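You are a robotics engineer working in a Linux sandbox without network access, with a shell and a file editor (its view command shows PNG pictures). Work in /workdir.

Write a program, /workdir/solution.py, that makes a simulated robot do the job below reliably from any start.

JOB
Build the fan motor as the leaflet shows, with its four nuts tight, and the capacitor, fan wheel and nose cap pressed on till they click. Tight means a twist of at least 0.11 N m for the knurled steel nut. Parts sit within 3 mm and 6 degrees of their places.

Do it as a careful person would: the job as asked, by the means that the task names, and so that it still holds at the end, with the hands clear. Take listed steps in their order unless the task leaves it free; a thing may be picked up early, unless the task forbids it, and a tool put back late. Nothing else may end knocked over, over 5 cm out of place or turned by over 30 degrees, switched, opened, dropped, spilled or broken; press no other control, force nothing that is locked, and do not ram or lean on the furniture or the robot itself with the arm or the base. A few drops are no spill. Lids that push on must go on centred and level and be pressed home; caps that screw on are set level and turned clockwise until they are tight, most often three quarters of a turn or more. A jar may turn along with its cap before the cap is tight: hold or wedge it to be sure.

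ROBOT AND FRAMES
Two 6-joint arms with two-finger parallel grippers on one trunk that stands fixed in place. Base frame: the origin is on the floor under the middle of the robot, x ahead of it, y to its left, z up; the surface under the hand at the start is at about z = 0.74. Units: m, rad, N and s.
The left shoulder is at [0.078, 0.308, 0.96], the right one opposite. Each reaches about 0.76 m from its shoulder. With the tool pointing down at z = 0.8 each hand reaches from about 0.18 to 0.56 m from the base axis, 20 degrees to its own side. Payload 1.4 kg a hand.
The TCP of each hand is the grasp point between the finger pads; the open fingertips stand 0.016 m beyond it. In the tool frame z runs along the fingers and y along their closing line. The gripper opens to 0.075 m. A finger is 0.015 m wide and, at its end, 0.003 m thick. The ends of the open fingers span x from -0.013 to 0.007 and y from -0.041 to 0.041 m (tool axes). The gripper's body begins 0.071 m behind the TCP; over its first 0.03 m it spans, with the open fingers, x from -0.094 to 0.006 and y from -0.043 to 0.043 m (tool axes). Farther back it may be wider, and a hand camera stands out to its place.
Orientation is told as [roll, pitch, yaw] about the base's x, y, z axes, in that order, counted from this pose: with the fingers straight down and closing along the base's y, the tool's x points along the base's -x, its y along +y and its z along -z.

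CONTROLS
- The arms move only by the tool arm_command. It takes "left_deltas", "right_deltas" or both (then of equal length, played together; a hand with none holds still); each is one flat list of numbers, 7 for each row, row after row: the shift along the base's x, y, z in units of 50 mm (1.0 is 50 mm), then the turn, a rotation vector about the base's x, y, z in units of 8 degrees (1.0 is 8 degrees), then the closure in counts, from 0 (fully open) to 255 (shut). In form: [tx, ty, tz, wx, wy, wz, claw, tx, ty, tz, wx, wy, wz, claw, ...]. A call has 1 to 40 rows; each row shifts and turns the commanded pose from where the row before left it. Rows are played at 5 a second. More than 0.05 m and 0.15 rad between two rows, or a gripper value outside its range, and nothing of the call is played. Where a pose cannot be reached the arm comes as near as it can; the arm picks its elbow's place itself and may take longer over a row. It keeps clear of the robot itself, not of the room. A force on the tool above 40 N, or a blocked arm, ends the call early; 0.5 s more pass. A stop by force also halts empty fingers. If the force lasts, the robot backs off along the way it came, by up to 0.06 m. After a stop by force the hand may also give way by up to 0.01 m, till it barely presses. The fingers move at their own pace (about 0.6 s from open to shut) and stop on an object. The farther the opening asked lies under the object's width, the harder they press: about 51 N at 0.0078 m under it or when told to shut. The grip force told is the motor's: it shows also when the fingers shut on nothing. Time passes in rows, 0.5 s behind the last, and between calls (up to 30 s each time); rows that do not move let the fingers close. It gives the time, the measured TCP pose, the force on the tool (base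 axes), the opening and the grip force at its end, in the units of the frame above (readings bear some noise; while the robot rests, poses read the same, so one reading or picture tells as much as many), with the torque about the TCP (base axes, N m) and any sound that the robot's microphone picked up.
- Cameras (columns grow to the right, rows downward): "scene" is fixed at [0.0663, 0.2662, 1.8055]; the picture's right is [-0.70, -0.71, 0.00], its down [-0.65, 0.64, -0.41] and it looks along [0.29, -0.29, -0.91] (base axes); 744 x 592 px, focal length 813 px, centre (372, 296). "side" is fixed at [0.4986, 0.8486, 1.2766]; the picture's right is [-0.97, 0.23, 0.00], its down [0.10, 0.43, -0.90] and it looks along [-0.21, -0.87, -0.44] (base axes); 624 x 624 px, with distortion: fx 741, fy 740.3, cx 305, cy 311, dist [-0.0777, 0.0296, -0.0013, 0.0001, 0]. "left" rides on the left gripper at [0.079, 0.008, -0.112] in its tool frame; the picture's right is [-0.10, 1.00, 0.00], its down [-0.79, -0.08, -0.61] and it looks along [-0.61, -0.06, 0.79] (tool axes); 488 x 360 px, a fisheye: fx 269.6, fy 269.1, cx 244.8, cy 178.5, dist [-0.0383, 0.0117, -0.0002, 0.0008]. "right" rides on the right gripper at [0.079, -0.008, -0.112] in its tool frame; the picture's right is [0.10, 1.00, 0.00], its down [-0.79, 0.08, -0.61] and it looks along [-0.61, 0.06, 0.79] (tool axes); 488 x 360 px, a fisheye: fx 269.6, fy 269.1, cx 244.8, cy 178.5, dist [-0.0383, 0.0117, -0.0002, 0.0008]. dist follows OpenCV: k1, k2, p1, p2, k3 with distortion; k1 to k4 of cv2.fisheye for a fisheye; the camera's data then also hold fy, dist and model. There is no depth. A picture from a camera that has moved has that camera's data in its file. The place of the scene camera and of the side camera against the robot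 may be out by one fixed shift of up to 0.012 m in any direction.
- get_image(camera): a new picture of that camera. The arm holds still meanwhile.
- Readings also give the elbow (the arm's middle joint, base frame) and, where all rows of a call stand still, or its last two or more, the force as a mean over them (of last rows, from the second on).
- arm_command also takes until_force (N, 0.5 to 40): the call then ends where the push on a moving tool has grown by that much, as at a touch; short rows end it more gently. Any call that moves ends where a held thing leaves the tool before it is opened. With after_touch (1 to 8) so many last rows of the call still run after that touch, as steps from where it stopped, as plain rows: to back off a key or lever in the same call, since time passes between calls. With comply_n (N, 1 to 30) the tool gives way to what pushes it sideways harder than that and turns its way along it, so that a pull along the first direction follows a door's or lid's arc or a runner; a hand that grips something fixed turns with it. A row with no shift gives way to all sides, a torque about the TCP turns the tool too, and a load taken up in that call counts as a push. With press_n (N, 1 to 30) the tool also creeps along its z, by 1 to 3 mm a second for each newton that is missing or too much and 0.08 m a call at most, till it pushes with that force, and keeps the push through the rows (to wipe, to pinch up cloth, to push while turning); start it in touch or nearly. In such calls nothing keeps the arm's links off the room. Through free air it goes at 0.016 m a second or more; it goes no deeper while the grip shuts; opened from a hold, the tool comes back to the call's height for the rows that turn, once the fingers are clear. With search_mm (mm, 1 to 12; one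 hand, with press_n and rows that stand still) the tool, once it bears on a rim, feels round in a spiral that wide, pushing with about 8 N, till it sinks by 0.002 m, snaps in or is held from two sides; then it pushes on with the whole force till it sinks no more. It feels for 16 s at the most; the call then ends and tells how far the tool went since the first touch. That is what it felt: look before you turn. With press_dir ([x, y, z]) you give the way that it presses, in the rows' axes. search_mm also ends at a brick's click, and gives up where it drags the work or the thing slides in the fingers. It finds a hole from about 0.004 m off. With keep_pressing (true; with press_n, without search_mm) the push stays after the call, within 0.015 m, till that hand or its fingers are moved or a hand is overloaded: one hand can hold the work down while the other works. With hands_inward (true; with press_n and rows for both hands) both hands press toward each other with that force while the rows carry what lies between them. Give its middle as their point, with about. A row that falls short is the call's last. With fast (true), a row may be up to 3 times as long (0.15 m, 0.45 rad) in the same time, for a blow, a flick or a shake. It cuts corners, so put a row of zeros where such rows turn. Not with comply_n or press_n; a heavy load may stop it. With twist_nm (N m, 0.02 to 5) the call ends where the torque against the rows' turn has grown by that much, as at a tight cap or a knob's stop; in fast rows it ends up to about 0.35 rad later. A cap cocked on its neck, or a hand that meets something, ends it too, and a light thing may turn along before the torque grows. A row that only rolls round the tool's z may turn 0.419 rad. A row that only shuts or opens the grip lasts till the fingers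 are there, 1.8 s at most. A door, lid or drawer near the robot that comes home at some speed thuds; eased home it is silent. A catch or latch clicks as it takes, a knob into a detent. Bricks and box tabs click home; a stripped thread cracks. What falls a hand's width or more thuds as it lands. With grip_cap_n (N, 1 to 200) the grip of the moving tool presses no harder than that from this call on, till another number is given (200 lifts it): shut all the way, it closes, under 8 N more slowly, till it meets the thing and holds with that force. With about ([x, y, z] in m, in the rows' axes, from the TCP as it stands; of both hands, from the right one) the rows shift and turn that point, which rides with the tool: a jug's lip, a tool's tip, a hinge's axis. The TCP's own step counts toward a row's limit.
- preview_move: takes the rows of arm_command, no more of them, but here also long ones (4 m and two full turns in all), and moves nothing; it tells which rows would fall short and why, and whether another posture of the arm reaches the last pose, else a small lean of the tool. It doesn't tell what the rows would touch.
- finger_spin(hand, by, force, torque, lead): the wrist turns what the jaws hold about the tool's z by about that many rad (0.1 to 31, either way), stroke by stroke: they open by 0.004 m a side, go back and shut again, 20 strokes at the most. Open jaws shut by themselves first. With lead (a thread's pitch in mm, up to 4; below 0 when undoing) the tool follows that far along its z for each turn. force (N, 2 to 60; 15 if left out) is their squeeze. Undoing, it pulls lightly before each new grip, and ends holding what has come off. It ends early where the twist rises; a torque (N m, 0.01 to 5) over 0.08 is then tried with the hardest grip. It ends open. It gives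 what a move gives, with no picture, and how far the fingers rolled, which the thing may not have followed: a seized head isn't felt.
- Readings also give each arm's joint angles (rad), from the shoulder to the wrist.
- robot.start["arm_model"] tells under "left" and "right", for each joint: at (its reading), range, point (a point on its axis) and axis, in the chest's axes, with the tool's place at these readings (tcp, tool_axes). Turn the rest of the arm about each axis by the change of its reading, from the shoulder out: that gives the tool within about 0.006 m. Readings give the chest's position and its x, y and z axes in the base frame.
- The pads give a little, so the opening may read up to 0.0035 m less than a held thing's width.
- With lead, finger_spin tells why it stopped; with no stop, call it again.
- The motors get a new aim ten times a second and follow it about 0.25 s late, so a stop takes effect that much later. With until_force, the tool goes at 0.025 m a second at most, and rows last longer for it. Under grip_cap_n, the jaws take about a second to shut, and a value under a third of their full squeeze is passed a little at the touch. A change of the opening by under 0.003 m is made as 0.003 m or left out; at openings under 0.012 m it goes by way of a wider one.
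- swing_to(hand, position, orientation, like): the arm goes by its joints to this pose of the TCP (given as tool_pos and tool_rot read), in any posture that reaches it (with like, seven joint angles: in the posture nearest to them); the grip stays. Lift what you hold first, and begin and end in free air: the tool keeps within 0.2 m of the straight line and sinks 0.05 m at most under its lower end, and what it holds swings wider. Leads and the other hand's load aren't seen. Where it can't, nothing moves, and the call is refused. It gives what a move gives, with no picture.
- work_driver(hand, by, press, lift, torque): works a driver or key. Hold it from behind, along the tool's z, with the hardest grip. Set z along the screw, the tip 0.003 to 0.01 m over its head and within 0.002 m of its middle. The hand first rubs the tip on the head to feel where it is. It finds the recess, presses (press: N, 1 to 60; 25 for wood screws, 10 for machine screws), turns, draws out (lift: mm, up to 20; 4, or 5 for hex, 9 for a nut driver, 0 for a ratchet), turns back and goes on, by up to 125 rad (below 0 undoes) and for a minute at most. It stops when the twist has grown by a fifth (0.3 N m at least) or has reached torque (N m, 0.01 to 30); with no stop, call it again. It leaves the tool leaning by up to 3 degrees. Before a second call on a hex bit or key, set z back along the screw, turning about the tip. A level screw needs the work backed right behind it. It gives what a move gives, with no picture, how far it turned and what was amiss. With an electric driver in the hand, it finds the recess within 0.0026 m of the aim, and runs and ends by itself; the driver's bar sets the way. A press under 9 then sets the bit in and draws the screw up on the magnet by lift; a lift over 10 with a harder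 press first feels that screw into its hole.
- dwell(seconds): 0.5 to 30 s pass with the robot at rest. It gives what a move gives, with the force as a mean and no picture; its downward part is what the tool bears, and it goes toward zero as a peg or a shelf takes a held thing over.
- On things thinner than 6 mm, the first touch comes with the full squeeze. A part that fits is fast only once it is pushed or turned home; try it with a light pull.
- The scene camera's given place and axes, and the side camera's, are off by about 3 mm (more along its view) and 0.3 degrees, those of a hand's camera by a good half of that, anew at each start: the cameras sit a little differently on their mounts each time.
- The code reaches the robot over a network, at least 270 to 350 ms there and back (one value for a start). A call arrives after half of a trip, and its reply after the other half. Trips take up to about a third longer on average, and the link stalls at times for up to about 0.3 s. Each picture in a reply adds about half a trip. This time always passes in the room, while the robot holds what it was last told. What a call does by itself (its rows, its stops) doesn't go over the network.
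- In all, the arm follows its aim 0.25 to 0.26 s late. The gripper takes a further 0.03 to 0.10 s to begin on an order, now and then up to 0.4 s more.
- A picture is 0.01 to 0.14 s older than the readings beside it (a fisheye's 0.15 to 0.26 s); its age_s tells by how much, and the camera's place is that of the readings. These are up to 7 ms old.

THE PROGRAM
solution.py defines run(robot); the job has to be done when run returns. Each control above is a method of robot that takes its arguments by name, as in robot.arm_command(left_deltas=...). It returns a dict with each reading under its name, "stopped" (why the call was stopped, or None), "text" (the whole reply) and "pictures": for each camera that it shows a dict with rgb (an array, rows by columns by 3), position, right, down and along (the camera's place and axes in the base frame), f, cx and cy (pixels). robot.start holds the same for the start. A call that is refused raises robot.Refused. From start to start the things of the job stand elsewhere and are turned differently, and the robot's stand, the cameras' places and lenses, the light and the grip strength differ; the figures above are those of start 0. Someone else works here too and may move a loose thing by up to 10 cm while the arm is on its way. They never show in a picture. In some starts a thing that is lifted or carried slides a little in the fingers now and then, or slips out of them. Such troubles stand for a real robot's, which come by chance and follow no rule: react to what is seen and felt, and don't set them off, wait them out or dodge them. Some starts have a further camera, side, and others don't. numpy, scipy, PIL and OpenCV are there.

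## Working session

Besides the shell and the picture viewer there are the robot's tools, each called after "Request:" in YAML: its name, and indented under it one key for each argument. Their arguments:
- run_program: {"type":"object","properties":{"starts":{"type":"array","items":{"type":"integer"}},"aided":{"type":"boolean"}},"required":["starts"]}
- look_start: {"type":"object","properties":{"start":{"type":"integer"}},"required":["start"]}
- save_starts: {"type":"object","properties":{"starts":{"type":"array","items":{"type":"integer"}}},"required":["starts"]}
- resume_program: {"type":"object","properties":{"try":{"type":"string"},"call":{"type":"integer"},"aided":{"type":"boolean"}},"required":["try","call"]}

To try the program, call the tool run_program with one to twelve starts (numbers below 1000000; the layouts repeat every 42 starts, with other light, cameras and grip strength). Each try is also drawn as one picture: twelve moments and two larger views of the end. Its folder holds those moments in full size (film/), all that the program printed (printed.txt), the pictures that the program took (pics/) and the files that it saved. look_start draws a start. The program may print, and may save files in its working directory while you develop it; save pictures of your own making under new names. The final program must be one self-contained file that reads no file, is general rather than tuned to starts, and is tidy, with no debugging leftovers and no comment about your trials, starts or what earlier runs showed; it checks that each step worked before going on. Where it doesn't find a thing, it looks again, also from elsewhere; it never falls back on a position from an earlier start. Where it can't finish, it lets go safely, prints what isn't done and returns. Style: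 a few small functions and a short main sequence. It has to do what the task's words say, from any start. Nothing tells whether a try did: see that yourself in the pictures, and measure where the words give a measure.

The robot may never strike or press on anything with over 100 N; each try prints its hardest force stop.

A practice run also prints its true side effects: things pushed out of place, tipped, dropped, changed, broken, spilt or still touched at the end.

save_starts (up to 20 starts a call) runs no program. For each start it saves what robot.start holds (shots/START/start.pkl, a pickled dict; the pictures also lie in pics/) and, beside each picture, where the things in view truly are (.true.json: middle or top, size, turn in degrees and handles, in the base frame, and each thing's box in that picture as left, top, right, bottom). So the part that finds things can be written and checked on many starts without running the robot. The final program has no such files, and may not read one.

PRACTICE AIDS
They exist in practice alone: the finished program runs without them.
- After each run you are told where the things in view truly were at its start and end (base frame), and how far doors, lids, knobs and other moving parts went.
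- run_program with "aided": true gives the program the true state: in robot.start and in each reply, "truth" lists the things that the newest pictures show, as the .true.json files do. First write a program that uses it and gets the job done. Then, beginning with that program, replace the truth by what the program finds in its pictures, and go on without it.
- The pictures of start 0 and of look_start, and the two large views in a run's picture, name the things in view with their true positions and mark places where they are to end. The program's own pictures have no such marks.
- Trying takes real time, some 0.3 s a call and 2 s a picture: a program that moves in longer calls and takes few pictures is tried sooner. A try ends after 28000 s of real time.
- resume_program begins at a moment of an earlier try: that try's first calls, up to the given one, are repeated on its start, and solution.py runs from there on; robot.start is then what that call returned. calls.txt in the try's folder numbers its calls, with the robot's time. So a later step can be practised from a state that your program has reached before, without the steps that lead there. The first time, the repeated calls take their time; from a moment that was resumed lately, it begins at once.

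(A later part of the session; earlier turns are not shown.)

```bash
cd /workdir && cat src/d_parts.py src/e_chain.py src/e_find.py
```

```text
# ---------------------------------------------------------------- the bench, the hand and the parts

def slab(xs, zs, ys, key):
    """A body with a four-cornered side view."""
    return Solid([(x, y, z) for x, z in zip(xs, zs) for y in ys], key)


def finger(side, sweep=0):
    """A finger's solids, thickened by the way it opens."""
    stations = [(16, 1.9, -5.5), (5, 4, -15), (-10, 6.5, -24.5), (-25, 12.4, -33.6), (-40, 18.7, -60), (-51, 23.1, -94),
                (-71, 24, -94)]
    return [Solid([(x, y, z) for z, thick, front in pair for x in (7, front) for y in (0, side * (thick + sweep))],
                  DARK if pair[1][0] > -45 else UNSEEN) for pair in zip(stations, stations[1:])]


def blade(angle):
    corners = [(r, side * half, z) for r, half in ((11, 8.4), (74.3, 30.9)) for side in (-1, 1) for z in (-0.6, 0.6)]
    return Solid(carry(frame((0, 0, 8), Z * angle) @ frame(turn=X * 12.5 * DEG), corners), TEAL)


STUDS = [(21, -30), (-21, 30), (21, 30), (-21, -30)]
MAT = (-194.5, 114.2), (-408, 389)
TABLE = -0.011
BENCH = [
    box(*MAT, (-11, -1), NOT_GREEN), box((-230, 400), (-900, 430), (-40, -11), UNSEEN),
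    slab((135.7, 136.7, 280.3, 281.3), (-11, -11, 254, 254), (-222.7, 202.9), LIGHT),
    box((150, 350), (215, 420), (-11, 110), UNSEEN), box((150, 350), (-520, -235), (-11, 110), UNSEEN),
    box((-61.5, -18.5), (-165.5, -144.5), (0, 7.2), DARK),
    rod(13.9, 0, 14.2, WOOD, (-60, 250)), rod(11, 0, 8, WOOD, (-10, 140)), rod(12, 0, 5, WOOD, (10, -315)),
    *[rod(2, 0, 6, WOOD, (-150, y)) for y in (144, 195.7, 247.3, 299)],
    *[box((s * 42, s * 50.3), ys, (0, 6.6), WOOD) for s in (-1, 1) for ys in ((-84, -65.5), (31.5, 50))],
    *[box((s * 21.7, s * 40.3), ys, (0, 6.6), WOOD) for s in (-1, 1) for ys in ((-94.1, -85.8), (51.8, 60.1))],
]
BASE = [
    box((-41, 41), (-85, 51), (0, 9), PLAIN), box((-40.5, -27.5), (-20, 20), (9, 9.1), LIGHT),
    rod(13, 9, 17, PLAIN), disc(9, 17, PLAIN),
    box((-21.4, 21.4), (-78.4, -57.6), (9, 25), PLAIN), box((-18.8, 18.8), (-75.8, -60.2), (24.98, 25.02), DARK),
    *[lathe([(5.9, 9), (5.2, 35.8)], PLAIN, at) for at in STUDS], *[rod(2.12, 35.8, 82, PLAIN, at) for at in STUDS],
]
TRUNK = [box((-82, 163), (-433, 433), (794, 857), UNSEEN), rod(45, 857, 1800, UNSEEN),  # in the robot's frame
         *[rod(55, 857, 1020, UNSEEN, (65, y)) for y in (-300, 300)]]
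FINGERS = {side: finger(side) for side in (-1, 1)}
PALM = [box((-94, 8), (-48, 48), (-104, -66), UNSEEN), rod(34, -200, -104, UNSEEN, (-44, 0))]
CAMERA = [box((70, 102), (-24, 24), (-139, -105), UNSEEN), box((-10, 70), (-12, 12), (-134, -118), UNSEEN)]
MOUNTS = {"left": frame((0.0790, 0.0078, -0.1119), (-0.4963, -0.5475, 1.6016)),
          "right": frame((0.0790, -0.0077, -0.1134), (-0.5333, -0.4839, 1.4154))}
ROUND = 24


def hand(opening):
    """The gripper's bodies in the tool frame."""
    return [(FINGERS[side], frame(Y * side * opening / 2)) for side in (-1, 1)] + [(PALM, np.eye(4))]


class Kind:
    """A sort of part, modelled upright with its origin under its middle.

    tint: its colour where the mat's is a grey of 150. grips: width, height and closing axis (None if
    round) of each place to hold it by. seats: where such parts belong in the motor. depth: their way
    down from the first touch. drop: how far above its seat one is let go. clicks: whether it is pressed
    home from there. turns: how many turns about its axis look alike. tilts: how it can rest.
    stands: whether it can be set down upright.
    """

    def __init__(self, name, solids, tint, grips, seats, depth, drop=0, clicks=False, turns=ROUND, tilts=(0, 90), stands=True):
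        self.name, self.solids, self.tint, self.turns, self.tilts = name, solids, tint, turns, tilts
        self.clicks, self.stands = clicks, stands
        self.grips = [(width * MM, height * MM, axis) for width, height, axis in grips]
        self.seats, self.depth, self.drop = [frame(np.array(seat) * MM) for seat in seats], depth * MM, drop * MM
        self.corners = np.vstack([solid.corners for solid in solids])
        self.radius, self.height = np.linalg.norm(self.corners[:, :2], axis=1).max(), self.corners[:, 2].max()
        self.middle = max(solids, key=lambda solid: solid.volume).centre


BUSH = Kind("bronze bush", [lathe([(7.7, 0), (7.7, 15), (7.1, 16)], WOOD), disc(4.5, 16, DARK)], (125, 88, 40),
            [(15.5, 14, None)], [(0, 0, 10)], 7, 2)
FELT = Kind("felt ring", [rod(15.4, 0, 5.5, PLAIN), disc(8.8, 5.5, DARK)], (175, 168, 125),
            [(28, 4, None)], [(0, 0, 18)], 8, 3, tilts=(0,))
CAPACITOR = Kind("capacitor", [box((-18, 18), (-7.1, 7.1), (7, 33), DARK)]
                 + [box((x - 3.1, x + 3.1), (-0.4, 0.4), (0, 7), PLAIN) for x in (-10, 10)], (42, 42, 46),
                 [(36, 25, X), (14.2, 27, Y)], [(0, -68, 12)], 13, 1, clicks=True, turns=2, tilts=(90, 70, 110),
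                 stands=False)
CORE = Kind("core", [box((-28.9, 28.9), (-37.9, 37.9), (9, 27), PLAIN), rod(27, 27, 36, WOOD), rod(27, 0, 9, WOOD),
                     disc(18.9, 36, PLAIN)] + [disc(2.9, 27, DARK, at) for at in STUDS], (130, 65, 28),
            [(58, 20, X), (54, 34, None)], [(0, 0, 27)], 46, 1, turns=2, tilts=(0,))
ROTOR = Kind("rotor", [rod(3.9, 0, 92, PLAIN), rod(2.9, 92, 123.5, PLAIN), rod(6.9, 14, 22, PLAIN),
                       lathe([(14.5, 22), (16.5, 24.5), (16.5, 43), (14.5, 45.5)], PLAIN)], None,
             [(7.8, 84, None), (33, 34, None)], [(0, 0, 12)], 51, 1, stands=False)
SLEEVE = Kind("sleeve", [rod(5.9, 0, 17.7, DARK), disc(2.6, 17.7, DARK)], (34, 34, 37),
              [(11.8, 14, None)], [(*at, 54) for at in STUDS], 28, 2)
COLLAR = Kind("red collar", [rod(7.1, 0, 13, RED), disc(4.3, 13, DARK)], (125, 40, 38),
              [(14.2, 9, None)], [(0, 0, 56)], 79.5, 5)
PLATE = Kind("bearing plate", [box((-29, 29), (-38, 38), (0, 3.3), PLAIN), rod(10.7, 3.3, 15.6, PLAIN), disc(7.2, 15.6, WOOD),
                               disc(4.4, 15.65, DARK)] + [disc(2.85, 3.3, DARK, at) for at in STUDS], None,
             [(21.4, 11.5, None)], [(0, 0, 72)], 63.5, 1, turns=2, tilts=(0,))
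NUT = Kind("nut", [rod(7.6, 2.4, 13.7, PLAIN), rod(5.5, 0, 2.4, PLAIN), disc(2.4, 13.7, DARK), disc(2.4, 0, DARK)], None,
           [(15, 8, None)], [(*at, 76) for at in STUDS], 6, tilts=(0, 90, 180))
FAN = Kind("fan wheel", [rod(15.6, 0, 26, TEAL), disc(2.9, 26, DARK)] + [blade((k * 120 - 90) * DEG) for k in range(3)],
           (61, 151, 166), [(31, 20, None)], [(0, 0, 103)], 32.5, 1, clicks=True, turns=3, tilts=(0,))
NOSE = Kind("nose cap", [lathe([(11.8, 0), (11.8, 8), (10.9, 13), (8.6, 17.3), (5, 20.3), (1, 21.5)], PLAIN),
                         disc(2.9, 0, DARK)], None, [(23, 8, None)], [(0, 0, 129)], 6.5, 1, clicks=True, tilts=(0, 90, 180))
STEPS = [BUSH, CAPACITOR, FELT, CORE, ROTOR, COLLAR, SLEEVE, PLATE, NUT, FAN, NOSE]


class Part:
    """One part and where it is. seat is its place in the motor once it is there, home where it was taken from."""

    def __init__(self, kind, pose, quality=0.0, evidence=-np.inf):
        self.kind, self.pose, self.quality, self.evidence = kind, pose, quality, evidence
        self.seat, self.home, self.twists = None, None, []

    @property
    def body(self):
        return self.kind.solids, self.pose

    @property
    def middle(self):
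        return carry(self.pose, self.kind.middle)


class Obstacles:
    """Bodies gathered so that their distance from others is quickly found."""

    def __init__(self, bodies):
        placed = [(solid, pose) for solids, pose in bodies for solid in solids if solid.bulky]
        self.planes = [solid.planes @ inv(pose) for solid, pose in placed]
        self.centres = np.array([carry(pose, solid.centre) for solid, pose in placed])
        self.radii = np.array([solid.radius for solid, _ in placed])
        self.points = np.vstack([carry(pose, solid.points) for solid, pose in placed])

    def gaps(self, points):
        near = cdist(self.centres, points) < self.radii[:, None] + 0.02
        return [(points[near[k]] @ self.planes[k][:, :3].T + self.planes[k][:, 3]).max(1).min()
                for k in np.flatnonzero(near.any(1))]

    def gaps_to(self, other, pose):
        """The gaps, up to 2 cm, between these solids and the other ones, were those at this pose."""
        return np.minimum([0.02] + self.gaps(carry(pose, other.points)) + other.gaps(carry(inv(pose), self.points)), 0.02)


@functools.lru_cache(32)
def swept_hand(least, most):
    """The room that the hand takes as it opens from one width to another."""
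    fingers = [(finger(side, (most - least) / 2 / MM), frame(Y * side * least / 2)) for side in (-1, 1)]
    return Obstacles(fingers + [(PALM + CAMERA, np.eye(4))])


# ---------------------------------------------------------------- an arm's joints

LINKS = [frame(shift) for shift in ((0, 0, 0), (0.02, 0, 0), (0, 0, 0.264), (0.245, 0, 0.06), (0.074, 0, 0), (0, 0, 0))]
AXES = np.array([Z, Y, Y, Y, Z, X])
FLANGE = frame((0.1663, 0, -0.044), Y * np.pi / 2)
LIMITS = np.array([(-2.0, 2.0), (-1.5, 2.0), (-1.15, 1.46), (-1.52, 1.52), (-1.5, 1.5), (-2.04, 2.04)])
FULL_REACH, EASY_REACH = 0.512, 0.503  # from the shoulder to the wrist
MASSES = np.array([0, 0, 1.2, 0.75, 0.55, 0.35, 0.6])  # lumped at the joints and in the hand, kg


def chain(angles):
    """The poses of the six joints and of the tool, seen from the shoulder."""
    poses = [np.eye(4)]
    for link, axis, angle in zip(LINKS, AXES, angles):
        poses.append(poses[-1] @ link @ frame(turn=axis * angle))
    return np.array(poses[1:] + [poses[-1] @ FLANGE])


def angles_for(tools, reach=1.0):
    """The joint angles that give these tool poses; where the arm would stretch past a reach, drawn in level."""
    wrists = tools @ inv(FLANGE)
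    yaw = np.arctan2(wrists[..., 1, 3], wrists[..., 0, 3])
    cos, sin = np.cos(yaw)[..., None], np.sin(yaw)[..., None]
    x, y, z = cos * wrists[..., 0, :] + sin * wrists[..., 1, :], cos * wrists[..., 1, :] - sin * wrists[..., 0, :], wrists[..., 2, :]
    pitch, swing = np.arctan2(-z[..., 0], x[..., 0]), np.arcsin(np.clip(y[..., 0], -1, 1))
    out, up = x[..., 3] - 0.02 - 0.074 * np.cos(pitch), z[..., 3] + 0.074 * np.sin(pitch)
    out = np.minimum(out, np.sqrt(np.maximum(reach ** 2 - up ** 2, 0)))
    upper, lower = size(LINKS[2][:3, 3]), size(LINKS[3][:3, 3])
    bend = np.arccos(np.clip((out ** 2 + up ** 2 - upper ** 2 - lower ** 2) / (2 * upper * lower), -1, 1))
    shoulder = np.arctan2(out, up) - np.arctan2(lower * np.sin(bend), upper + lower * np.cos(bend))
    elbow = bend - np.arctan2(0.245, 0.06)
    return np.stack([yaw, shoulder, elbow, pitch - shoulder - elbow, swing, np.arctan2(-y[..., 2], y[..., 1])], -1)


def leeway(angles):
    """How far the joints stay from their limits."""
    return np.minimum(angles - LIMITS[:, 0], LIMITS[:, 1] - angles).min(-1)


def weight_torques(angles):
    poses = chain(angles)
    places = np.vstack([poses[:6, :3, 3], carry(poses[6], (-0.04, 0, -0.09))])
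    return np.array([np.cross(MASSES[k:] @ (places[k:] - places[k]), -9.81 * Z) @ poses[k, :3, :3] @ AXES[k]
                     for k in range(6)])


# ---------------------------------------------------------------- finding parts

GRID = np.moveaxis(np.mgrid[-0.24:0.13:0.002, -0.52:0.42:0.002, 0:1][..., 0], 0, -1)
SURE = 0.45  # the quality of a fit from which a part counts as found
TWO_ENDED = CAPACITOR, NUT  # parts whose ends look much alike
STANDS = {FELT: frame((-0.01, 0.14, 0.008)), PLATE: frame((0.06, -0.17, 0.01)), CAPACITOR: frame((-0.04, -0.155, 0.002))}


def floor_at(points):
    """The height of the mat, or of the table beside it."""
    low, high = np.array(MAT).T * MM
    return np.where(((points[..., :2] > low) & (points[..., :2] < high)).all(-1), 0, TABLE)


def likeness(colours, tint):
    """How close colours are to a tint; without one, their brightness."""
    ratio = np.log((colours + 15) / (np.array(tint or (150, 150, 150), np.float32) + 15))
    light = ratio.mean(-1)
    return np.exp(-(light / 0.5) ** 2 - ((ratio - light[..., None]) ** 2).sum(-1) / 0.25 ** 2) if tint else light


def bare(view, known):
    """The pixels of a view that show the mat or the table and none of the known bodies."""
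    height, width = view.rgb.shape[:2]
    rays = view.rays(np.moveaxis(np.mgrid[1.5:height:4, 1.5:width:4][::-1], 0, -1))
    ends, below = (view.eye + rays * (view.eye[2] - z) / np.maximum(-rays[..., 2:], 0.1) for z in (0, TABLE))
    free = ((below > GRID[0, 0]) & (below < GRID[-1, -1]))[..., :2].all(-1) & (rays[..., 2] < -0.1)
    free[free] = ~hidden(view.hand + known, view.eye, ends[free])
    return cv2.erode(cv2.resize(free.astype(np.float32), (width, height)), np.ones((5, 5)))


def standing_out(values, seen, width, tinted):
    """Where a map has a patch of this width: one of a tint, else one with edges all round."""
    def mean(of, scale=1):
        return cv2.GaussianBlur(seen * of, (0, 0), scale * width) / (cv2.GaussianBlur(seen, (0, 0), scale * width) + 0.05)

    if tinted:
        return mean(values) - 0.7 * mean(values, 2.5)
    dx, dy = np.gradient(values)
    xx, yy, xy = mean(dx * dx), mean(dy * dy), mean(dx * dy)
    return np.sqrt(np.abs(xx + yy - np.hypot(xx - yy, 2 * xy)))


def spots(views, kind, tilt, known):
    """The places where a patch of this kind's size and colour stands out, best first."""
    points = GRID + Z * (floor_at(GRID)[..., None] + carry(resting(kind, 0 * Z, tilt, 0), kind.middle))
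    width, maps = 0.6 * kind.radius / 0.002, []
    for view in views:
        pixels = view.project(points).astype(np.float32)
        seen = cv2.erode(view.shows(points) * np.floor(cv2.remap(bare(view, known), pixels, None, cv2.INTER_NEAREST)), None)
        weight = cv2.GaussianBlur(seen, (0, 0), width) ** 2 / np.linalg.norm(points - view.eye, axis=-1) ** 4
        maps.append((weight * standing_out(likeness(view.colours(pixels), kind.tint), seen, width, kind.tint), weight))
    total, weight = np.sum(maps, axis=0)
    score = total / (weight + 10)
    peaks = (score == cv2.dilate(score, np.ones((2 * round(width) + 1,) * 2))) & (score > 0)
    return points[peaks][np.argsort(-score[peaks])]


def resting(kind, spot, tilt, yaw):
    """The pose of a part that touches the floor at a spot, tilted and turned by so many degrees."""
    pose = frame(turn=Z * yaw * DEG) @ frame(turn=X * tilt * DEG) @ frame(-kind.middle)
    return frame(spot - Z * carry(pose, kind.corners)[:, 2].min()) @ pose


def rests(kind, spot, lying):
    """The poses in which a part may stand or lie at a spot, each with its doubt."""
    reach = 2.5 + 0.1 * kind.radius / MM
    loose = kind in (FELT, PLATE, FAN, CAPACITOR)
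    lean = 12 if kind is CAPACITOR else 3 if loose else 0.5
    floors = set(floor_at(spot + 0.4 * kind.radius * np.array([X, -X, Y, -Y])))
    turns = 1 if lying else kind.turns
    for tilt, floor in itertools.product(kind.tilts, floors):
        for yaw in np.arange(0, 359 / turns, 45 if lying else 30) if lying == bool(tilt % 180) else []:
            pose = resting(kind, np.array([*spot[:2], floor]), tilt, yaw)
            yield pose, spread(reach, 4 if loose else 0.5, lean, 20 if turns < ROUND else 0.1)


def match(views, kind, guesses, known):
    """A part of this kind in the pose that fits best, from these guesses."""
    best = Part(kind, None)
    for pose, doubt in guesses:
        middle = carry(pose, kind.middle)
        near = [v for v in views if v.shows(middle) and not hidden(v.hand, v.eye, middle[None])[0]]
        fit = Fit(sorted(near, key=lambda v: size(v.eye - middle))[:4], [(kind.solids, pose)], doubt, middle, known, 100)
        part = Part(kind, fit.motion @ pose, fit.quality * fit.count / (fit.count + 10), fit.evidence)
        best = max(best, part, key=lambda p: p.quality)
    return best


def right_way_round(views, part, doubt, known, margin):
    """The part as it is; or end for end, if that has more evidence by a margin."""
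    kind = part.kind
    twin = part.pose @ twist(np.r_[0, 0, 0, np.pi, 0, 0], kind.middle)
    twin = raised(twin, carry(part.pose, kind.corners)[:, 2].min() - carry(twin, kind.corners)[:, 2].min())
    own, other = (match(views, kind, [(pose, doubt)], known) for pose in (part.pose, twin))
    log('  ends',kind.name,'%.2f %.1f | %.2f %.1f'%(own.quality,own.evidence,other.quality,other.evidence))
    return other if other.evidence > own.evidence + margin and other.quality > 0.3 else part


def identify(views, kind, spot, known):
    """The part of this kind that fits best at a spot."""
    found = [match(views, kind, rests(kind, spot, False), known)]
    if found[0].quality < SURE + 0.05:
        found.append(match(views, kind, rests(kind, spot, True), known))
    best = max(found, key=lambda part: part.quality)
    if 0.2 < best.quality < SURE + 0.05 and size((best.middle - spot)[:2]) > 2 * MM:
        found += [match(views, kind, rests(kind, best.middle, lying), known) for lying in (False, True)]
    return max(found, key=lambda part: part.quality)


def seek(views, kind, count, known, hard):
    """Up to so many parts of a kind that the views show beside the known bodies; with hard, faint ones too."""
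    if kind in STANDS:
        part = match(views, kind, [(STANDS[kind], spread(2, 1, 2, 5))], known)
        if part.quality > (0.33 if hard else 0.4):
            return [part]
    found = []
    for spot in spots(views, kind, kind.tilts[hard % len(kind.tilts)], known)[:count + (7 if hard else 3)]:
        if sum(p.quality > SURE for p in found) < count and all(size((spot - p.middle)[:2]) > 2 * kind.radius for p in found):
            part = identify(views, kind, spot, known)
            if part.quality > (0.3 if hard else SURE):
                found.append(right_way_round(views, part, spread(1, 0.3, 1, 1), known, 0) if kind in TWO_ENDED else part)
    return sorted(found, key=lambda part: -part.quality)[:count]


def seek_all(views, wanted, known):
    """The parts of the wanted kinds: first those that are plain to see, then the rest."""
    found = []
    for hard, kind in itertools.product((False, True), (PLATE, FELT, FAN, CORE, BUSH, COLLAR, CAPACITOR, SLEEVE, NUT, ROTOR, NOSE)):
        if count := wanted.count(kind) - sum(part.kind is kind for part in found):
            found += seek(views, kind, count, known + [part.body for part in found], hard)
    return found
```

```bash
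cd /workdir && cat src/b_shape.py src/c_vision.py; cat devrun.py xa.py build.py ed.py dev.py devdraw.py
```

```text
# ---------------------------------------------------------------- shapes

PLAIN, UNSEEN = (0, 0, 0), None
DARK, LIGHT = (-0.33, -0.33, -0.33), (0.33, 0.33, 0.33)
WOOD, NOT_GREEN, RED, TEAL = (1, 0, -1), (1, -1, 0), (1, -0.5, -0.5), (-1, 0.5, 0.5)


class Solid:
    """A convex body with sample points along its edges.

    key is the way in which its colour differs from what surrounds it, so that only its outline is
    sought; with PLAIN any edge counts, with UNSEEN none.
    """

    def __init__(self, corners, key):
        self.corners, self.key = np.array(corners, float) * MM, key
        hull = ConvexHull(self.corners)
        self.planes = hull.equations[np.unique(hull.equations.round(5), axis=0, return_index=True)[1]]
        self.centre = self.corners.mean(0)
        self.radius = np.linalg.norm(self.corners - self.centre, axis=1).max()
        rows = []
        for face, (corner, others) in enumerate(zip(hull.simplices, hull.neighbors)):
            for k, other in enumerate(others):
                normals = hull.equations[[face, other], :3]
                if face < other and normals[0] @ normals[1] < 0.9999:
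                    a, b = self.corners[np.delete(corner, k)]
                    count = int(np.ceil(size(b - a) / (1.5 * MM if size(b - a) < 0.2 else 4 * MM)))
                    along = (np.arange(count)[:, None] + 0.5) / count
                    rows.append(np.c_[a + along * (b - a), np.tile(np.r_[(b - a) / count, normals.ravel()], (count, 1))])
        self.edges = np.vstack(rows).reshape(-1, 4, 3)  # point, step along the edge, normals of both faces
        self.volume, self.bulky = hull.volume, hull.volume / hull.area > 0.1 * MM
        cell = (4 if self.radius < 0.06 else 10) * MM
        spaced = np.unique((self.edges[:, 0] / cell).round(), axis=0, return_index=True)[1]
        self.points = np.vstack([self.edges[spaced, 0], self.corners[:8]])

    def hides(self, pose, eye, rays):
        """Which of these rays from the eye end behind or in this body."""
        normals = self.planes[:, :3] @ pose[:3, :3].T
        slope = normals @ rays.T + 1e-12
        meet = -(normals @ (eye - pose[:3, 3]) + self.planes[:, 3] + 0.03 * MM)[:, None] / slope
        return np.where(slope < 0, meet, 0).max(0, initial=0) < np.where(slope > 0, meet, 1).min(0, initial=1)


def box(xs, ys, zs, key):
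    return Solid(list(itertools.product(xs, ys, zs)), key)


def lathe(profile, key, at=(0, 0)):
    """A round body about an upright axis, from its (radius, height) pairs."""
    angles = np.arange(28) * 2 * np.pi / 28
    return Solid([(at[0] + r * np.cos(a), at[1] + r * np.sin(a), z) for r, z in profile for a in angles], key)


def rod(radius, low, high, key, at=(0, 0)):
    return lathe([(radius, low), (radius, high)], key, at)


def disc(radius, height, key, at=(0, 0)):
    """The mouth of a hole."""
    return rod(radius, height - 0.02, height + 0.02, key, at)


def moved(motion, bodies):
    return [(solids, motion @ pose) for solids, pose in bodies]


def hidden(bodies, eye, points):
    """Which points are hidden by the bodies, each a list of solids with its pose."""
    out, rays = np.zeros(len(points), bool), points - eye
    placed = [(solid, pose) for solids, pose in bodies for solid in solids]
    if not placed:
        return out
    centres = np.vstack([carry(pose, [solid.centre for solid in solids]) for solids, pose in bodies]) - eye
    along, squares = centres @ rays.T, (rays * rays).sum(1)
    reach = np.clip(along / squares, 0, 1)
    near = reach * (2 * along - reach * squares) > ((centres ** 2).sum(1) - [s.radius ** 2 for s, _ in placed])[:, None]
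    for k in np.flatnonzero(near.any(1)):
        solid, pose = placed[k]
        out[near[k]] |= solid.hides(pose, eye, rays[near[k]])
    return out


# ---------------------------------------------------------------- pictures

class View:
    """A hand camera's picture, with the camera's pose and the bodies that ride along with it."""

    def __init__(self, picture, pose, riders):
        self.lens, self.pose, self.riders = picture, pose, riders
        self.rgb = cv2.GaussianBlur(picture["rgb"].astype(np.float32), (0, 0), 0.6)
        if riders:
            self.balance()

    @property
    def eye(self):
        return self.pose[:3, 3]

    @property
    def hand(self):
        return moved(self.pose, self.riders)

    def balance(self):
        """Scales the colours so that the mat is a grey of 150."""
        points = np.mgrid[-0.18:0.1:0.01, -0.39:0.37:0.01, 0:1].reshape(3, -1).T
        points = points[self.shows(points)]
        points = points[~hidden(self.hand, self.eye, points)]
        if len(points) > 20:
            self.rgb *= (150 / (np.median(self.colours(self.project(points)), axis=0) + 1)).astype(np.float32)

    def project(self, points):
        own, lens = (points - self.eye) @ self.pose[:3, :3], self.lens
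        off = np.hypot(own[..., 0], own[..., 1]) + 1e-12
        angle = np.minimum(np.arctan2(off, own[..., 2]), 1.5)
        bent = angle * np.polyval(np.r_[lens["dist"][::-1], 1], angle ** 2)
        return own[..., :2] * (bent / off)[..., None] * [lens["f"], lens["fy"]] + [lens["cx"], lens["cy"]]

    def rays(self, pixels):
        lens = self.lens
        flat = (np.asarray(pixels, float) - [lens["cx"], lens["cy"]]) / [lens["f"], lens["fy"]]
        bent = angle = np.linalg.norm(flat, axis=-1, keepdims=True)
        for _ in range(5):
            angle = bent / np.polyval(np.r_[lens["dist"][::-1], 1], angle ** 2)
        return np.concatenate([unit(flat) * np.sin(angle), np.cos(angle)], -1) @ self.pose[:3, :3].T

    def shows(self, points):
        middle = np.array(self.rgb.shape[1::-1]) / 2
        off = self.project(points) - middle
        return (np.abs(off) < middle - 4).all(-1) & (np.linalg.norm(off, axis=-1) < 1.09 * middle[0])

    def colours(self, pixels):
        grid = pixels.astype(np.float32).reshape(len(pixels), -1, 2)
        found = cv2.remap(self.rgb, grid, None, cv2.INTER_LINEAR, borderMode=cv2.BORDER_REPLICATE)
        return found.reshape(*pixels.shape[:-1], 3)

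    def outline(self, bodies, others):
        """Points some 3 pixels apart on the visible edges of the bodies, with their normals and keys."""
        placed = [(s, pose) for solids, pose in bodies for s in solids if s.key is not UNSEEN]
        edges = np.vstack([s.edges @ pose[:3, :3].T + np.outer((1, 0, 0, 0), pose[:3, 3]) for s, pose in placed])
        keys = np.vstack([np.tile(s.key, (len(s.edges), 1)) for s, _ in placed])
        points = edges[:, 0]
        facing = np.einsum("nkj,nj->nk", edges[:, 2:], self.eye - points) > 0
        crease = facing.all(1) & ((edges[:, 2] * edges[:, 3]).sum(1) < 0.6) & ~keys.any(1)
        keep = np.flatnonzero(((facing[:, 0] != facing[:, 1]) | crease) & self.shows(points))
        along = self.project(points[keep] + edges[keep, 1]) - self.project(points[keep])
        spaced = np.diff(np.cumsum(np.linalg.norm(along, axis=1)) // 3, prepend=0) > 0
        keep, along = keep[spaced], along[spaced]
        seen = ~hidden(bodies + others + self.hand, self.eye, points[keep])
        keep, normals = keep[seen], unit(along[seen]) @ [[0, 1], [-1, 0]]
        outward = self.project(points[keep] + MM * (edges[keep, 2] + edges[keep, 3])) - self.project(points[keep])
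        return points[keep], normals * np.where((normals * outward).sum(1) < 0, -1, 1)[:, None], keys[keep]

    def edges_near(self, points, normals, keys, reach):
        """The strongest colour steps along each normal: their offsets in pixels and their weights."""
        steps = np.arange(-reach - 1.5, reach + 1.6, 0.5)
        lines = self.project(points)[:, None] + steps[:, None] * normals[:, None]
        sideways = (normals @ [[0, 1], [-1, 0]])[:, None]
        colour = sum(self.colours(lines + k * sideways) for k in (-1.2, 0, 1.2)) / 3
        change = colour[:, :-4] - colour[:, 4:]
        light = change.mean(2, keepdims=True)
        plain = np.sqrt(light[..., 0] ** 2 + 4 * ((change - light) ** 2).sum(2))
        strength = np.where(keys.any(1)[:, None], np.einsum("nsj,nj->ns", change, keys), plain)
        left, mid, right = strength[:, :-2], strength[:, 1:-1], strength[:, 2:]
        weight = np.where((mid >= left) & (mid > right) & (mid > 0), mid ** 2 / (mid ** 2 + 15 ** 2), 0)
        offset = steps[3:-3] + np.clip(0.25 * (left - right) / np.minimum(left - 2 * mid + right, -1e-6), -0.25, 0.25)
        best = np.argsort(-weight, axis=1)[:, :4]
        return np.take_along_axis(offset, best, 1), np.take_along_axis(weight, best, 1)


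def best_step(slopes, offsets, weights, start, tries):
    """The step, in units of its doubt, that puts most outline points on edges; with its information."""
    steps = start + RANDOM.normal(size=(tries, 6)) * (np.arange(tries) > 0)[:, None]
    offsets = offsets + (slopes @ start)[:, None]
    widest = np.clip(0.5 * np.median(np.linalg.norm(slopes, axis=1)), 1.0, 5.0) if tries > 1 else 1.0
    trust = min(0.4, 4 / np.sqrt(len(slopes)))
    squares = (slopes[:, :, None] * slopes[:, None]).reshape(-1, 36)
    for k, width in enumerate(np.r_[np.geomspace(widest, 0.7, 7), 0.6, 0.6, 0.6]):
        miss = (offsets - (steps @ slopes.T)[..., None]).astype(np.float32)
        match = weights * np.exp(-0.5 * (miss / np.float32(width)) ** 2)
        total = match.sum(2) + 0.3
        score = trust * np.log(total / 0.3).sum(1) - 0.5 * (steps ** 2).sum(1)
        keep = np.argsort(-score)[:32 - 3 * k]
        steps, miss, match, total = steps[keep], miss[keep], match[keep], total[keep]
        info = ((1 - 0.3 / total) @ squares).reshape(-1, 6, 6) * trust / width ** 2
        pull = ((match * miss).sum(2) / total) @ slopes * trust / width ** 2 - steps
        steps = steps + np.linalg.solve(info + np.eye(6), pull[..., None])[..., 0]
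    return steps[0], info[0], total[0] - 0.3


class Fit:
    """The motion that lays some bodies on their edges in the views; doubt is its covariance about a centre.

    quality is the share of their visible outline that lies on edges, count the number of outline
    points, info the inverse covariance that the pictures alone give.
    """

    def __init__(self, views, bodies, doubt, centre, others=(), tries=300):
        self.motion, self.step, self.info, self.quality, self.count = np.eye(4), np.zeros(6), np.zeros((6, 6)), 0.0, 0
        root = np.linalg.cholesky(doubt)
        for first in (True, False, False):
            rows = [self.measure(view, view.outline(moved(self.motion, bodies), list(others)), centre, root, first)
                    for view in views]
            if not any(rows):
                return
            slopes, offsets, weights = (np.vstack(column) for column in zip(*filter(None, rows)))
            step, info, match = best_step(slopes, offsets, weights, inv(root) @ self.step, tries if first else 1)
            self.step, self.info = root @ step, inv(root).T @ info @ inv(root)
            self.motion = twist(self.step, centre)
            self.quality, self.count = float(np.minimum(match, 1).mean()), len(match)

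    @property
    def evidence(self):
        """How many more outline points lie on edges than would by chance."""
        return (self.quality - 0.2) * self.count

    def measure(self, view, outline, centre, root, wide):
        points, normals, keys = outline
        if len(points) < 4:
            return None
        pixels = view.project(points)
        slope = np.stack([((view.project(points + 1e-5 * a) - pixels) * normals).sum(1) / 1e-5 for a in np.eye(3)], 1)
        slopes = np.c_[slope, np.cross(points - centre - self.step[:3], slope)] @ root
        reach = np.clip(2.5 * np.percentile(np.linalg.norm(slopes, axis=1), 80) + 2, 3, 45) if wide else 3
        return (slopes, *view.edges_near(points, normals, keys, round(reach)))


import pickle, time, os, sys, traceback
np.set_printoptions(suppress=True,linewidth=200)
T0=time.time(); LIMIT=dict(troubles=2,each=1,real=3600)
class Spy:
    def __init__(s,r,n=0): s._r=r; s.n=n; s.start=r.start; s.Refused=r.Refused; s.t=0
    def __getattr__(s,name):
        f=getattr(s._r,name)
        def g(**k):
            s.n+=1
            if time.time()-T0>LIMIT['real']: raise RuntimeError('out of real time')
            try: out=f(**k)
            except s.Refused as e: log('REFUSED',name,str(e)[:200]); raise
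            s.t=out.get('time',s.t)
            if out.get('heard'): log('  HEARD',out['heard'],'call',s.n)
            return out
        return g
KINDS={k.name:k for k in STEPS}
def save(cell,name):
    st=dict(n=cell.robot.n,motor=cell.motor,parts=[(p.kind.name,p.pose,p.seat,p.home,p.quality) for p in cell.parts],
        arms=[{k:(cell.parts.index(v) if k=='part' and v else {a:b for a,b in v.items() if a!='pictures'} if k=='reply' else v) for k,v in a.__dict__.items() if k!='robot'} for a in cell.arms])
    pickle.dump(st,open(f'ck_{name}.pkl','wb')); log('CHECKPOINT',name,'call',cell.robot.n,'t',cell.robot.t,'real',round(time.time()-T0),'cpu',round(time.process_time()))
def load(robot,path):
    st=pickle.load(open(path,'rb')); cell=Cell.__new__(Cell); cell.robot=Spy(robot,st['n']); cell.motor=st['motor']; cell.parts=[]; cell.duds=[]; cell.turns=itertools.cycle((.9,-.9,0))
    for n,pose,seat,*home in st['parts']: p=Part(KINDS[n],pose,home[1] if len(home)>1 else .5); p.seat=seat; p.home=home[0] if home else None; cell.parts.append(p)
    cell.arms=[]
    for d in st['arms']:
        a=Arm.__new__(Arm); a.__dict__.update(d); a.robot=cell.robot; a.__dict__.setdefault('lead',np.zeros(6)); a.__dict__.setdefault('clicked',False)
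        if a.part is not None: a.part=cell.parts[a.part]
        a.adopt(a.errors,a.doubt); cell.arms.append(a)
    return cell
def tool_txt(arm,T):
    y=T[:3,1]; h=np.arctan2(-y[0],y[1])
    return '%s head %d lean %d q %s'%(arm.side,h/DEG,np.arctan2(T[:2,2]@[np.cos(h),np.sin(h)],-T[2,2])/DEG,arm.angles_to(T).round(1).tolist())
SHOTS=[]; NAME=['x']
LOG=open('log.txt','w') if 'dev' not in globals() else None
def log(*a):
    if LOG: print(*a,file=LOG,flush=True)
def pose_txt(p): return '%s at %s tilt %d yaw %d'%(p.kind.name,(p.middle*1000).round().tolist(),np.arccos(np.clip(p.pose[2,2],-1,1))/DEG,np.arctan2(p.pose[1,0],p.pose[0,0])/DEG)
def log_move(part,m):
    direct=m.way=='seat'
    if m.arm: log('MOVE',m.way,'%.1f'%m.cost,pose_txt(part),tool_txt(m.arm,part.pose@inv(m.hold)),'->',tool_txt(m.arm,m.goal@inv(m.hold)),'' if direct else pose_txt(Part(part.kind,m.goal)))
def keep_views(views,name): pickle.dump([({k:(cv2.imencode('.png',x)[1] if k=='rgb' else x) for k,x in v.lens.items()},v.pose,[p for _,p in v.riders]) for v in views],open(name,'wb'))
def log_survey(cell,views):
    for p in cell.loose(): log('  found',pose_txt(p),'q %.2f'%p.quality)
    keep_views(views,'views_%d.pkl'%cell.robot.n); save(cell,'survey%d'%cell.robot.n)
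def log_found(cell,views,part):
    p=cell.parts[0]; new=p.kind is part.kind and p.seat is None and not hasattr(p,'old'); log('  again',pose_txt(p) if new else 'none','q %.2f'%p.quality)
    for q in cell.parts: q.old=1
    keep_views(views,'views_%d.pkl'%cell.robot.n)
    for v in views: log_shot(cell,v,p if new else part,'again')
def log_trouble(cell,t):
    log('TROUBLE',t,'call',cell.robot.n); save(cell,'trouble%d'%cell.robot.n); LIMIT['troubles']-=1
    if LIMIT['troubles']<0: raise RuntimeError('too many troubles')
def log_shot(cell,view,part,text,pose=None):
    if not LOG: return
    pose=part.pose if pose is None else pose
    with open('poses.pkl','ab') as f: pickle.dump((cell.robot.n,text,view.pose,[p for _,p in view.riders],part.kind.name,pose,cell.motor),f)
    r=max(40,min(80,int(part.kind.radius*1000*2.2)))
    im=draw(view,[[(part.kind.solids,pose)]],100/r,(carry(pose,part.kind.middle),r,r),[]); im=cv2.resize(im,(200,200))
    cv2.putText(im,'%d %s'%(cell.robot.n,text),(3,13),0,.45,(0,255,255),1,cv2.LINE_AA); SHOTS.append(im)
def dump(name='shots.jpg',cols=7):
    if not SHOTS: return
    M=np.zeros(((len(SHOTS)+cols-1)//cols*200,cols*200,3),np.uint8)
    for k,i in enumerate(SHOTS): M[k//cols*200:k//cols*200+200,k%cols*200:k%cols*200+200]=i
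    cv2.imwrite(name,M); SHOTS.clear()
def chatty():
    loc=Arm.locate
    def locate(self,*a,**k):
        fit,st=loc(self,*a,**k); log('   look q %.2f n %d'%(fit.quality,fit.count),six(fit.step)); return fit,st
    Arm.locate=locate
def go_on(cell,only=None,stop=None):
    """dev main loop: installs what is not yet seated"""
    for n,(kind,k) in enumerate([(kind,k) for kind in STEPS for k in range(len(kind.seats))]):
        if k<sum(p.kind is kind and p.seat is not None for p in cell.parts) or only and kind not in only: continue
        name='%02d%s'%(n,kind.name.split()[-1]); log('=====',name)
        LIMIT['troubles']=LIMIT['each']
        try: install(cell,kind,kind.seats[k])
        except Exception as e:
            log('FAILED',traceback.format_exc()); print('FAILED',name,repr(e)); save(cell,'fail')
            if kind not in (CAPACITOR,FELT,SLEEVE,NUT,COLLAR) or 'real time' in repr(e): return
            try: clear_hands(cell)
            except Exception as e: log('FAILED',traceback.format_exc()); return
        finally: dump('s_%s.jpg'%name)
        save(cell,name)
        if stop and name.startswith(stop): break
    for arm in cell.arms: cell.park(arm)
    print('done')
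def begin(robot):
    cell=Cell(Spy(robot)); cell.find_bench(); chatty(); return cell
def run(robot):
    LIMIT.update(real=2700)
    cell=begin(robot)
    go_on(cell)
import sys,glob
s=''.join(open(f).read() for f in sorted(glob.glob('/workdir/src/*.py')))
for f in sys.argv[1:]: s+='\n'+open(f).read()
open('/workdir/solution.py','w').write(s.rstrip()+'\n'); compile(s,'solution.py','exec')
def sub(f,a,b,n=1):
    f=f if '.' in f else __import__('glob').glob('/workdir/src/%s*.py'%f)[0]
    s=open(f).read(); assert s.count(a)>=1,(f,a); assert n==0 or s.count(a)==n,(f,a,s.count(a)); open(f,'w').write(s.replace(a,b))
def between(f,a,b,new):
    f=f if '.' in f else __import__('glob').glob('/workdir/src/%s*.py'%f)[0]
    s=open(f).read(); i=s.index(a); j=s.index(b,i) if b else len(s); open(f,'w').write(s[:i]+new+s[j:])
dev=True
import glob, pickle, sys, time
from mont import mont
for f in sorted(glob.glob('/workdir/src/*.py')): exec(compile(open(f).read(),f,'exec'),globals())
exec(open('/workdir/devdraw.py').read())
from truth import *
import warnings; warnings.simplefilter('ignore')
SURVEYS=[30,45,48,49,57,58,60,61,67,70,73,78,83]
def survey(s):
    f=glob.glob(f'runs/00[89]_start{s}/survey.pkl')[0]
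    out,arms=pickle.load(open(f,'rb'))
    return [View(p,pose,[(s_,r) for (s_,_),r in zip(hand(.0752),rid)]) for p,pose,rid in out],arms
def bench_of(s):
    f=[t for t in truth(s%42) if 'felt' in t['name']][0]['centre']; return np.array([f[0]+.01,f[1]-.14,.751])
def nearest(vs,p,n):
    c=[(size(p-v.eye),k) for k,v in enumerate(vs) if v.shows(p[None])[0] and not hidden(v.hand,v.eye,p[None])[0]]
    return [vs[k] for _,k in sorted(c)[:n]]
NAMES={'bush':BUSH,'felt':FELT,'core':CORE,'rotor':ROTOR,'collar':COLLAR,'sleeve':SLEEVE,'plate':PLATE,'nut':NUT,'capac':CAPACITOR,'fan':FAN}
def true_parts(s):
    return [([k for n,k in NAMES.items() if n in t['name']][0],np.array(t['centre'])-bench_of(s),t['tilt'],t['yaw']) for t in truth(s%42)]
exec(open('/workdir/devrun.py').read())
exec(open('/workdir/tools.py').read())
def draw(view,groups,s=2,crop=None,others=[],flip=True):
    im=cv2.resize(np.ascontiguousarray(view.lens['rgb'][...,::-1]),None,fx=s,fy=s,interpolation=cv2.INTER_CUBIC)
    for n,bodies in enumerate(groups):
        if not bodies: continue
        P,N,K=view.outline(bodies,others)
        for p in view.project(P): cv2.circle(im,(int(((p[0]+.5)*s-.5)*16),int(((p[1]+.5)*s-.5)*16)),12,[(255,0,255),(0,255,0),(255,255,0),(0,0,255)][n%4],-1,cv2.LINE_AA,4)
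    if crop is not None:
        (u,v),w,h=view.project(np.array(crop[0])),crop[1],crop[2]
        u=int(np.clip(u,w,488-w)); v=int(np.clip(v,h,360-h)); im=im[int((v-h)*s):int((v+h)*s),int((u-w)*s):int((u+w)*s)]
    return np.ascontiguousarray(im[::-1,::-1]) if flip else im
def six(v): return np.r_[v[:3]/MM,v[3:]/DEG].round(1).tolist()
```

```bash
cd /workdir && cat tools.py t30.py t42.py t17.py sm.sh
```

```text
class R: start=None; Refused=Exception
def fake(s,found=True):
    cell=load(R,'runs/027_start0/ck_survey28.pkl'); d=bench_of(s)-bench_of(0)
    for a in cell.arms: a.stand=frame(-d)@a.stand; a.adopt(a.errors,a.doubt)
    nose=[p for p in cell.parts if p.kind is NOSE]; cell.parts=[]
    f=glob.glob(f'runs/027_start{s}/ck_survey2*.pkl')
    if f and found: cell.parts=load(R,f[0]).parts; return cell
    if found and os.path.exists(f'v/found{s}.pkl'):
        cell.parts=[Part(KINDS[n],p) for n,p in pickle.load(open(f'v/found{s}.pkl','rb'))]; return cell
    late=[]
    for t in truth(s%42):
        k=[k for n,k in NAMES.items() if n in t['name']][0]; p=np.array(t['centre'])-bench_of(s); tilt,yaw=t['tilt'],t['yaw']
        if tilt>30: late.append((k,p,tilt,yaw,t))
        else: cell.parts.append(Part(k,true_pose(k,p,tilt,yaw,t)))
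    rng=np.random.default_rng(s)
    for k,p,tilt,yaw,t in late:
        W=Obstacles(cell.bodies()[1:]); c=[true_pose(k,p,tilt,y,t) for y in rng.uniform(0,360,30)]
        if k is CAPACITOR and abs(tilt-90)>5: c=[true_pose(k,p,tilt,y,t) for y in (0,180)]; c=[max(c,key=lambda q:q[0,2]*np.sign(90-tilt))]
        if k is NUT: c=[true_pose(k,p,tilt,yaw,t)]
        cell.parts.append(Part(k,max(c,key=lambda q:min(W.gaps_to(Obstacles([(k.solids,np.eye(4))]),q).min(),.003))))
    W=Obstacles(cell.bodies()[1:]+[(BENCH[2:],np.eye(4))])
    while True:
        q=frame((rng.uniform(-.17,.09),rng.uniform(-.35,.35),0))
        if W.gaps_to(Obstacles([(NOSE.solids,np.eye(4))]),q).min()>.015: break
    cell.parts.append(Part(NOSE,q))
    return cell
def true_pose(k,p,tilt,yaw,t):
    R_=frame(turn=Z*(yaw+90)*DEG)@frame(turn=X*tilt*DEG)
    if tilt>30: R_=frame(turn=Z*(yaw+LIE.get(k,0))*DEG)@frame(turn=X*tilt*DEG)
    lo,hi=k.corners[:,2].min(),k.corners[:,2].max()
    pose=frame(p)@R_@frame(-Z*(lo+hi)/2)
    if k in (FELT,PLATE): return STANDS[k]
    return pose
LIE={CAPACITOR:-90}
import json
from PIL import Image
def pic(path):
    d=json.load(open(path+'.json')); d['rgb']=np.array(Image.open(path+'.png').convert('RGB')); return d
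def kept(path):
    out=[]
    for lens,pose,rid in pickle.load(open(path,'rb')):
        lens=dict(lens); lens['rgb']=cv2.imdecode(lens['rgb'],1)
        out.append(View(lens,pose,[(s_,r) for (s_,_),r in zip(hand(.0752),rid)]))
    return out
def names(cell,part):
    out=[('bench%d'%k,[s],np.eye(4)) for k,s in enumerate(BENCH)]+[('motor',*b) for b in cell.built()]+[(p.kind.name,*p.body) for p in cell.loose() if p is not part]+[('trunk',TRUNK,cell.arms[0].base)]
    return [(n,Obstacles([(s,p)])) for n,s,p in out]
def why(cell,kind,at=None):
    part=min([p for p in cell.loose() if p.kind is kind],key=lambda p:size(p.middle[:2]*1000-at) if at else 0); print(pose_txt(part), 'x-axis z %.2f'%part.pose[2,0], 'low %.1f'%(carry(part.pose,kind.corners)[:,2].min()*1000))
    picks,widths=grasps(kind,part.pose); N=names(cell,part); itself=Obstacles([part.body])
    for T,w in list(zip(picks,widths))[::1]:
        c=[round(float(strain(a,T)+strain(a,raised(T,.03))),1) for a in cell.arms]
        if min(c)==np.inf: continue
        H=swept_hand(w-MM,w+TO_TAKE); g=sorted((min(o.gaps_to(H,raised(T,h)).min() for h in (0,.012,.025,.04,.06)),n) for n,o in N)[:3]
        if g[0][0]>-.004: print(tool_txt(cell.arms[int(np.argmin(c))],T).split(' q')[0],c,['%s %.1f'%(n,x*1000) for x,n in g if x<.005],'self %.1f'%(itself.gaps_to(swept_hand(w+TO_TAKE,w+TO_TAKE),T).min()*1000))
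def judge(s,parts):
    T=true_parts(s); out=[]
    for kind in STEPS:
        P=[p for p in parts if p.kind is kind]; txt='-'*(len(kind.seats)-len(P))
        for part in P:
            c=carry(part.pose,Z*kind.height/2); d,tilt=min([(size(c-p),tl) for k,p,tl,_ in T if k is kind] or [(0,0)])
            e=np.arccos(np.clip(part.pose[2,2],-1,1))/DEG
            txt+=' %d'%(part.quality*100)+('(%.0fmm,%d/%d)'%(d*1000,e,tilt) if d>(.015 if kind is FAN else .0025) or abs(e-tilt)>8 else '')
        out.append(kind.name.split()[-1][:4]+':'+txt)
    return ' '.join(out)
import re
def first(pat): return sorted(glob.glob(pat),key=lambda x:int(re.findall(r'(\d+)\.pkl',x)[0]))[0]
CASES=[('031',s) for s in (0,1,2,3,4,5,8,9,10,11,12,13)]+[('old',s) for s in SURVEYS]
def case(run,s):
    if run=='old': vs,arms=survey(s); foot=arms[0][0]
    else: vs=kept(first(f'runs/{run}_start{s}/views_*.pkl')); foot=load(R,first(f'runs/{run}_start{s}/ck_survey*.pkl')).arms[0].base
    return vs,[(BENCH,np.eye(4)),(BASE,np.eye(4)),(TRUNK,foot)]
exec(open('dev.py').read())
if __name__=='__main__':
  only=sys.argv[2].split(',') if len(sys.argv)>2 else None
  for s in eval(sys.argv[1]):
    cell=fake(s,s>41); print('=== layout',s,s%42,bench_of(s).round(3)); log=print
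    for kind in STEPS:
      for seat in kind.seats:
        part=[p for p in cell.loose() if p.kind is kind][0]
        if not only or any(o in kind.name for o in only):
          for k in range(4):
            t=time.time(); P=Planner(cell,part,seat)
            try: m=P.next_move()
            except Trouble as e: print('TROUBLE',e,pose_txt(part),'%.1fs'%(time.time()-t)); break
            print('%4.1fs '%(time.time()-t),end=''); log_move(part,m)
            part.pose=m.goal
            if m.way=='mat':
                tl=np.arccos(np.clip(m.goal[2,2],-1,1))/DEG
                if tl<30: part.pose=frame(m.goal[:3,3]*(1,1,0))@(frame(turn=rotvec(m.goal)) if tl<1 else np.eye(4))
                elif abs(tl-90)>1: part.pose=resting(kind,part.middle*(1,1,0),90,np.arctan2(m.goal[1,0],m.goal[0,0])/DEG)
            if m.way=='hand':
                m=P.to_seat(part.pose,arms=[cell.other(m.arm)],beside=moved(inv(m.hold),hand(m.width)+[(CAMERA,np.eye(4))])); print('      ',end=''); log_move(part,m)
            if m.way=='seat' or m.arm is None: break
        part.seat=seat
        if kind is NUT and not only:
            t=time.time(); arm,arc=widest_arc(cell,part); print('  arc',len(arc),tool_txt(arm,arc[0]),tool_txt(arm,arc[-1]),'%.1fs'%(time.time()-t))
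exec(open('dev.py').read())
for s,at in ((16,(-205,-363)),(7,(-222,-198)),(30,(-223,-33)),(30,(-221,-205))):
    cell=fake(s,False); print('==',s, cell.arms[0].base[:3,3]); why(cell,NUT,at)
exec(open('dev.py').read())
for run,s in (CASES[int(sys.argv[1])::2] if len(sys.argv)==2 else [c for c in CASES if str(c[1]) in sys.argv[2:]]):
    vs,known=case(run,s); t=time.time(); P=seek_all(vs,[k for k in STEPS for _ in k.seats],known)
    pickle.dump([(p.kind.name,p.pose) for p in P],open(f'v/found{s}.pkl','wb'))
    print(s,judge(s,P),'| t',round(time.time()-t),flush=True)
#!/bin/bash
# sm.sh run [from] [to] : overview
for d in $(ls -dv runs/$1_start*); do echo "#### $d"; sed -n "/===== ${2:-00}/,/===== ${3:-zz}/p" $d/log.txt | grep -E "^(=====|MOVE|TROUBLE|  HEARD|REFUSED|  again)" | sed -E 's/ q \[[^]]*\]//g; s/\.0([],])/\1/g' | cut -c1-${W:-170}; done
```

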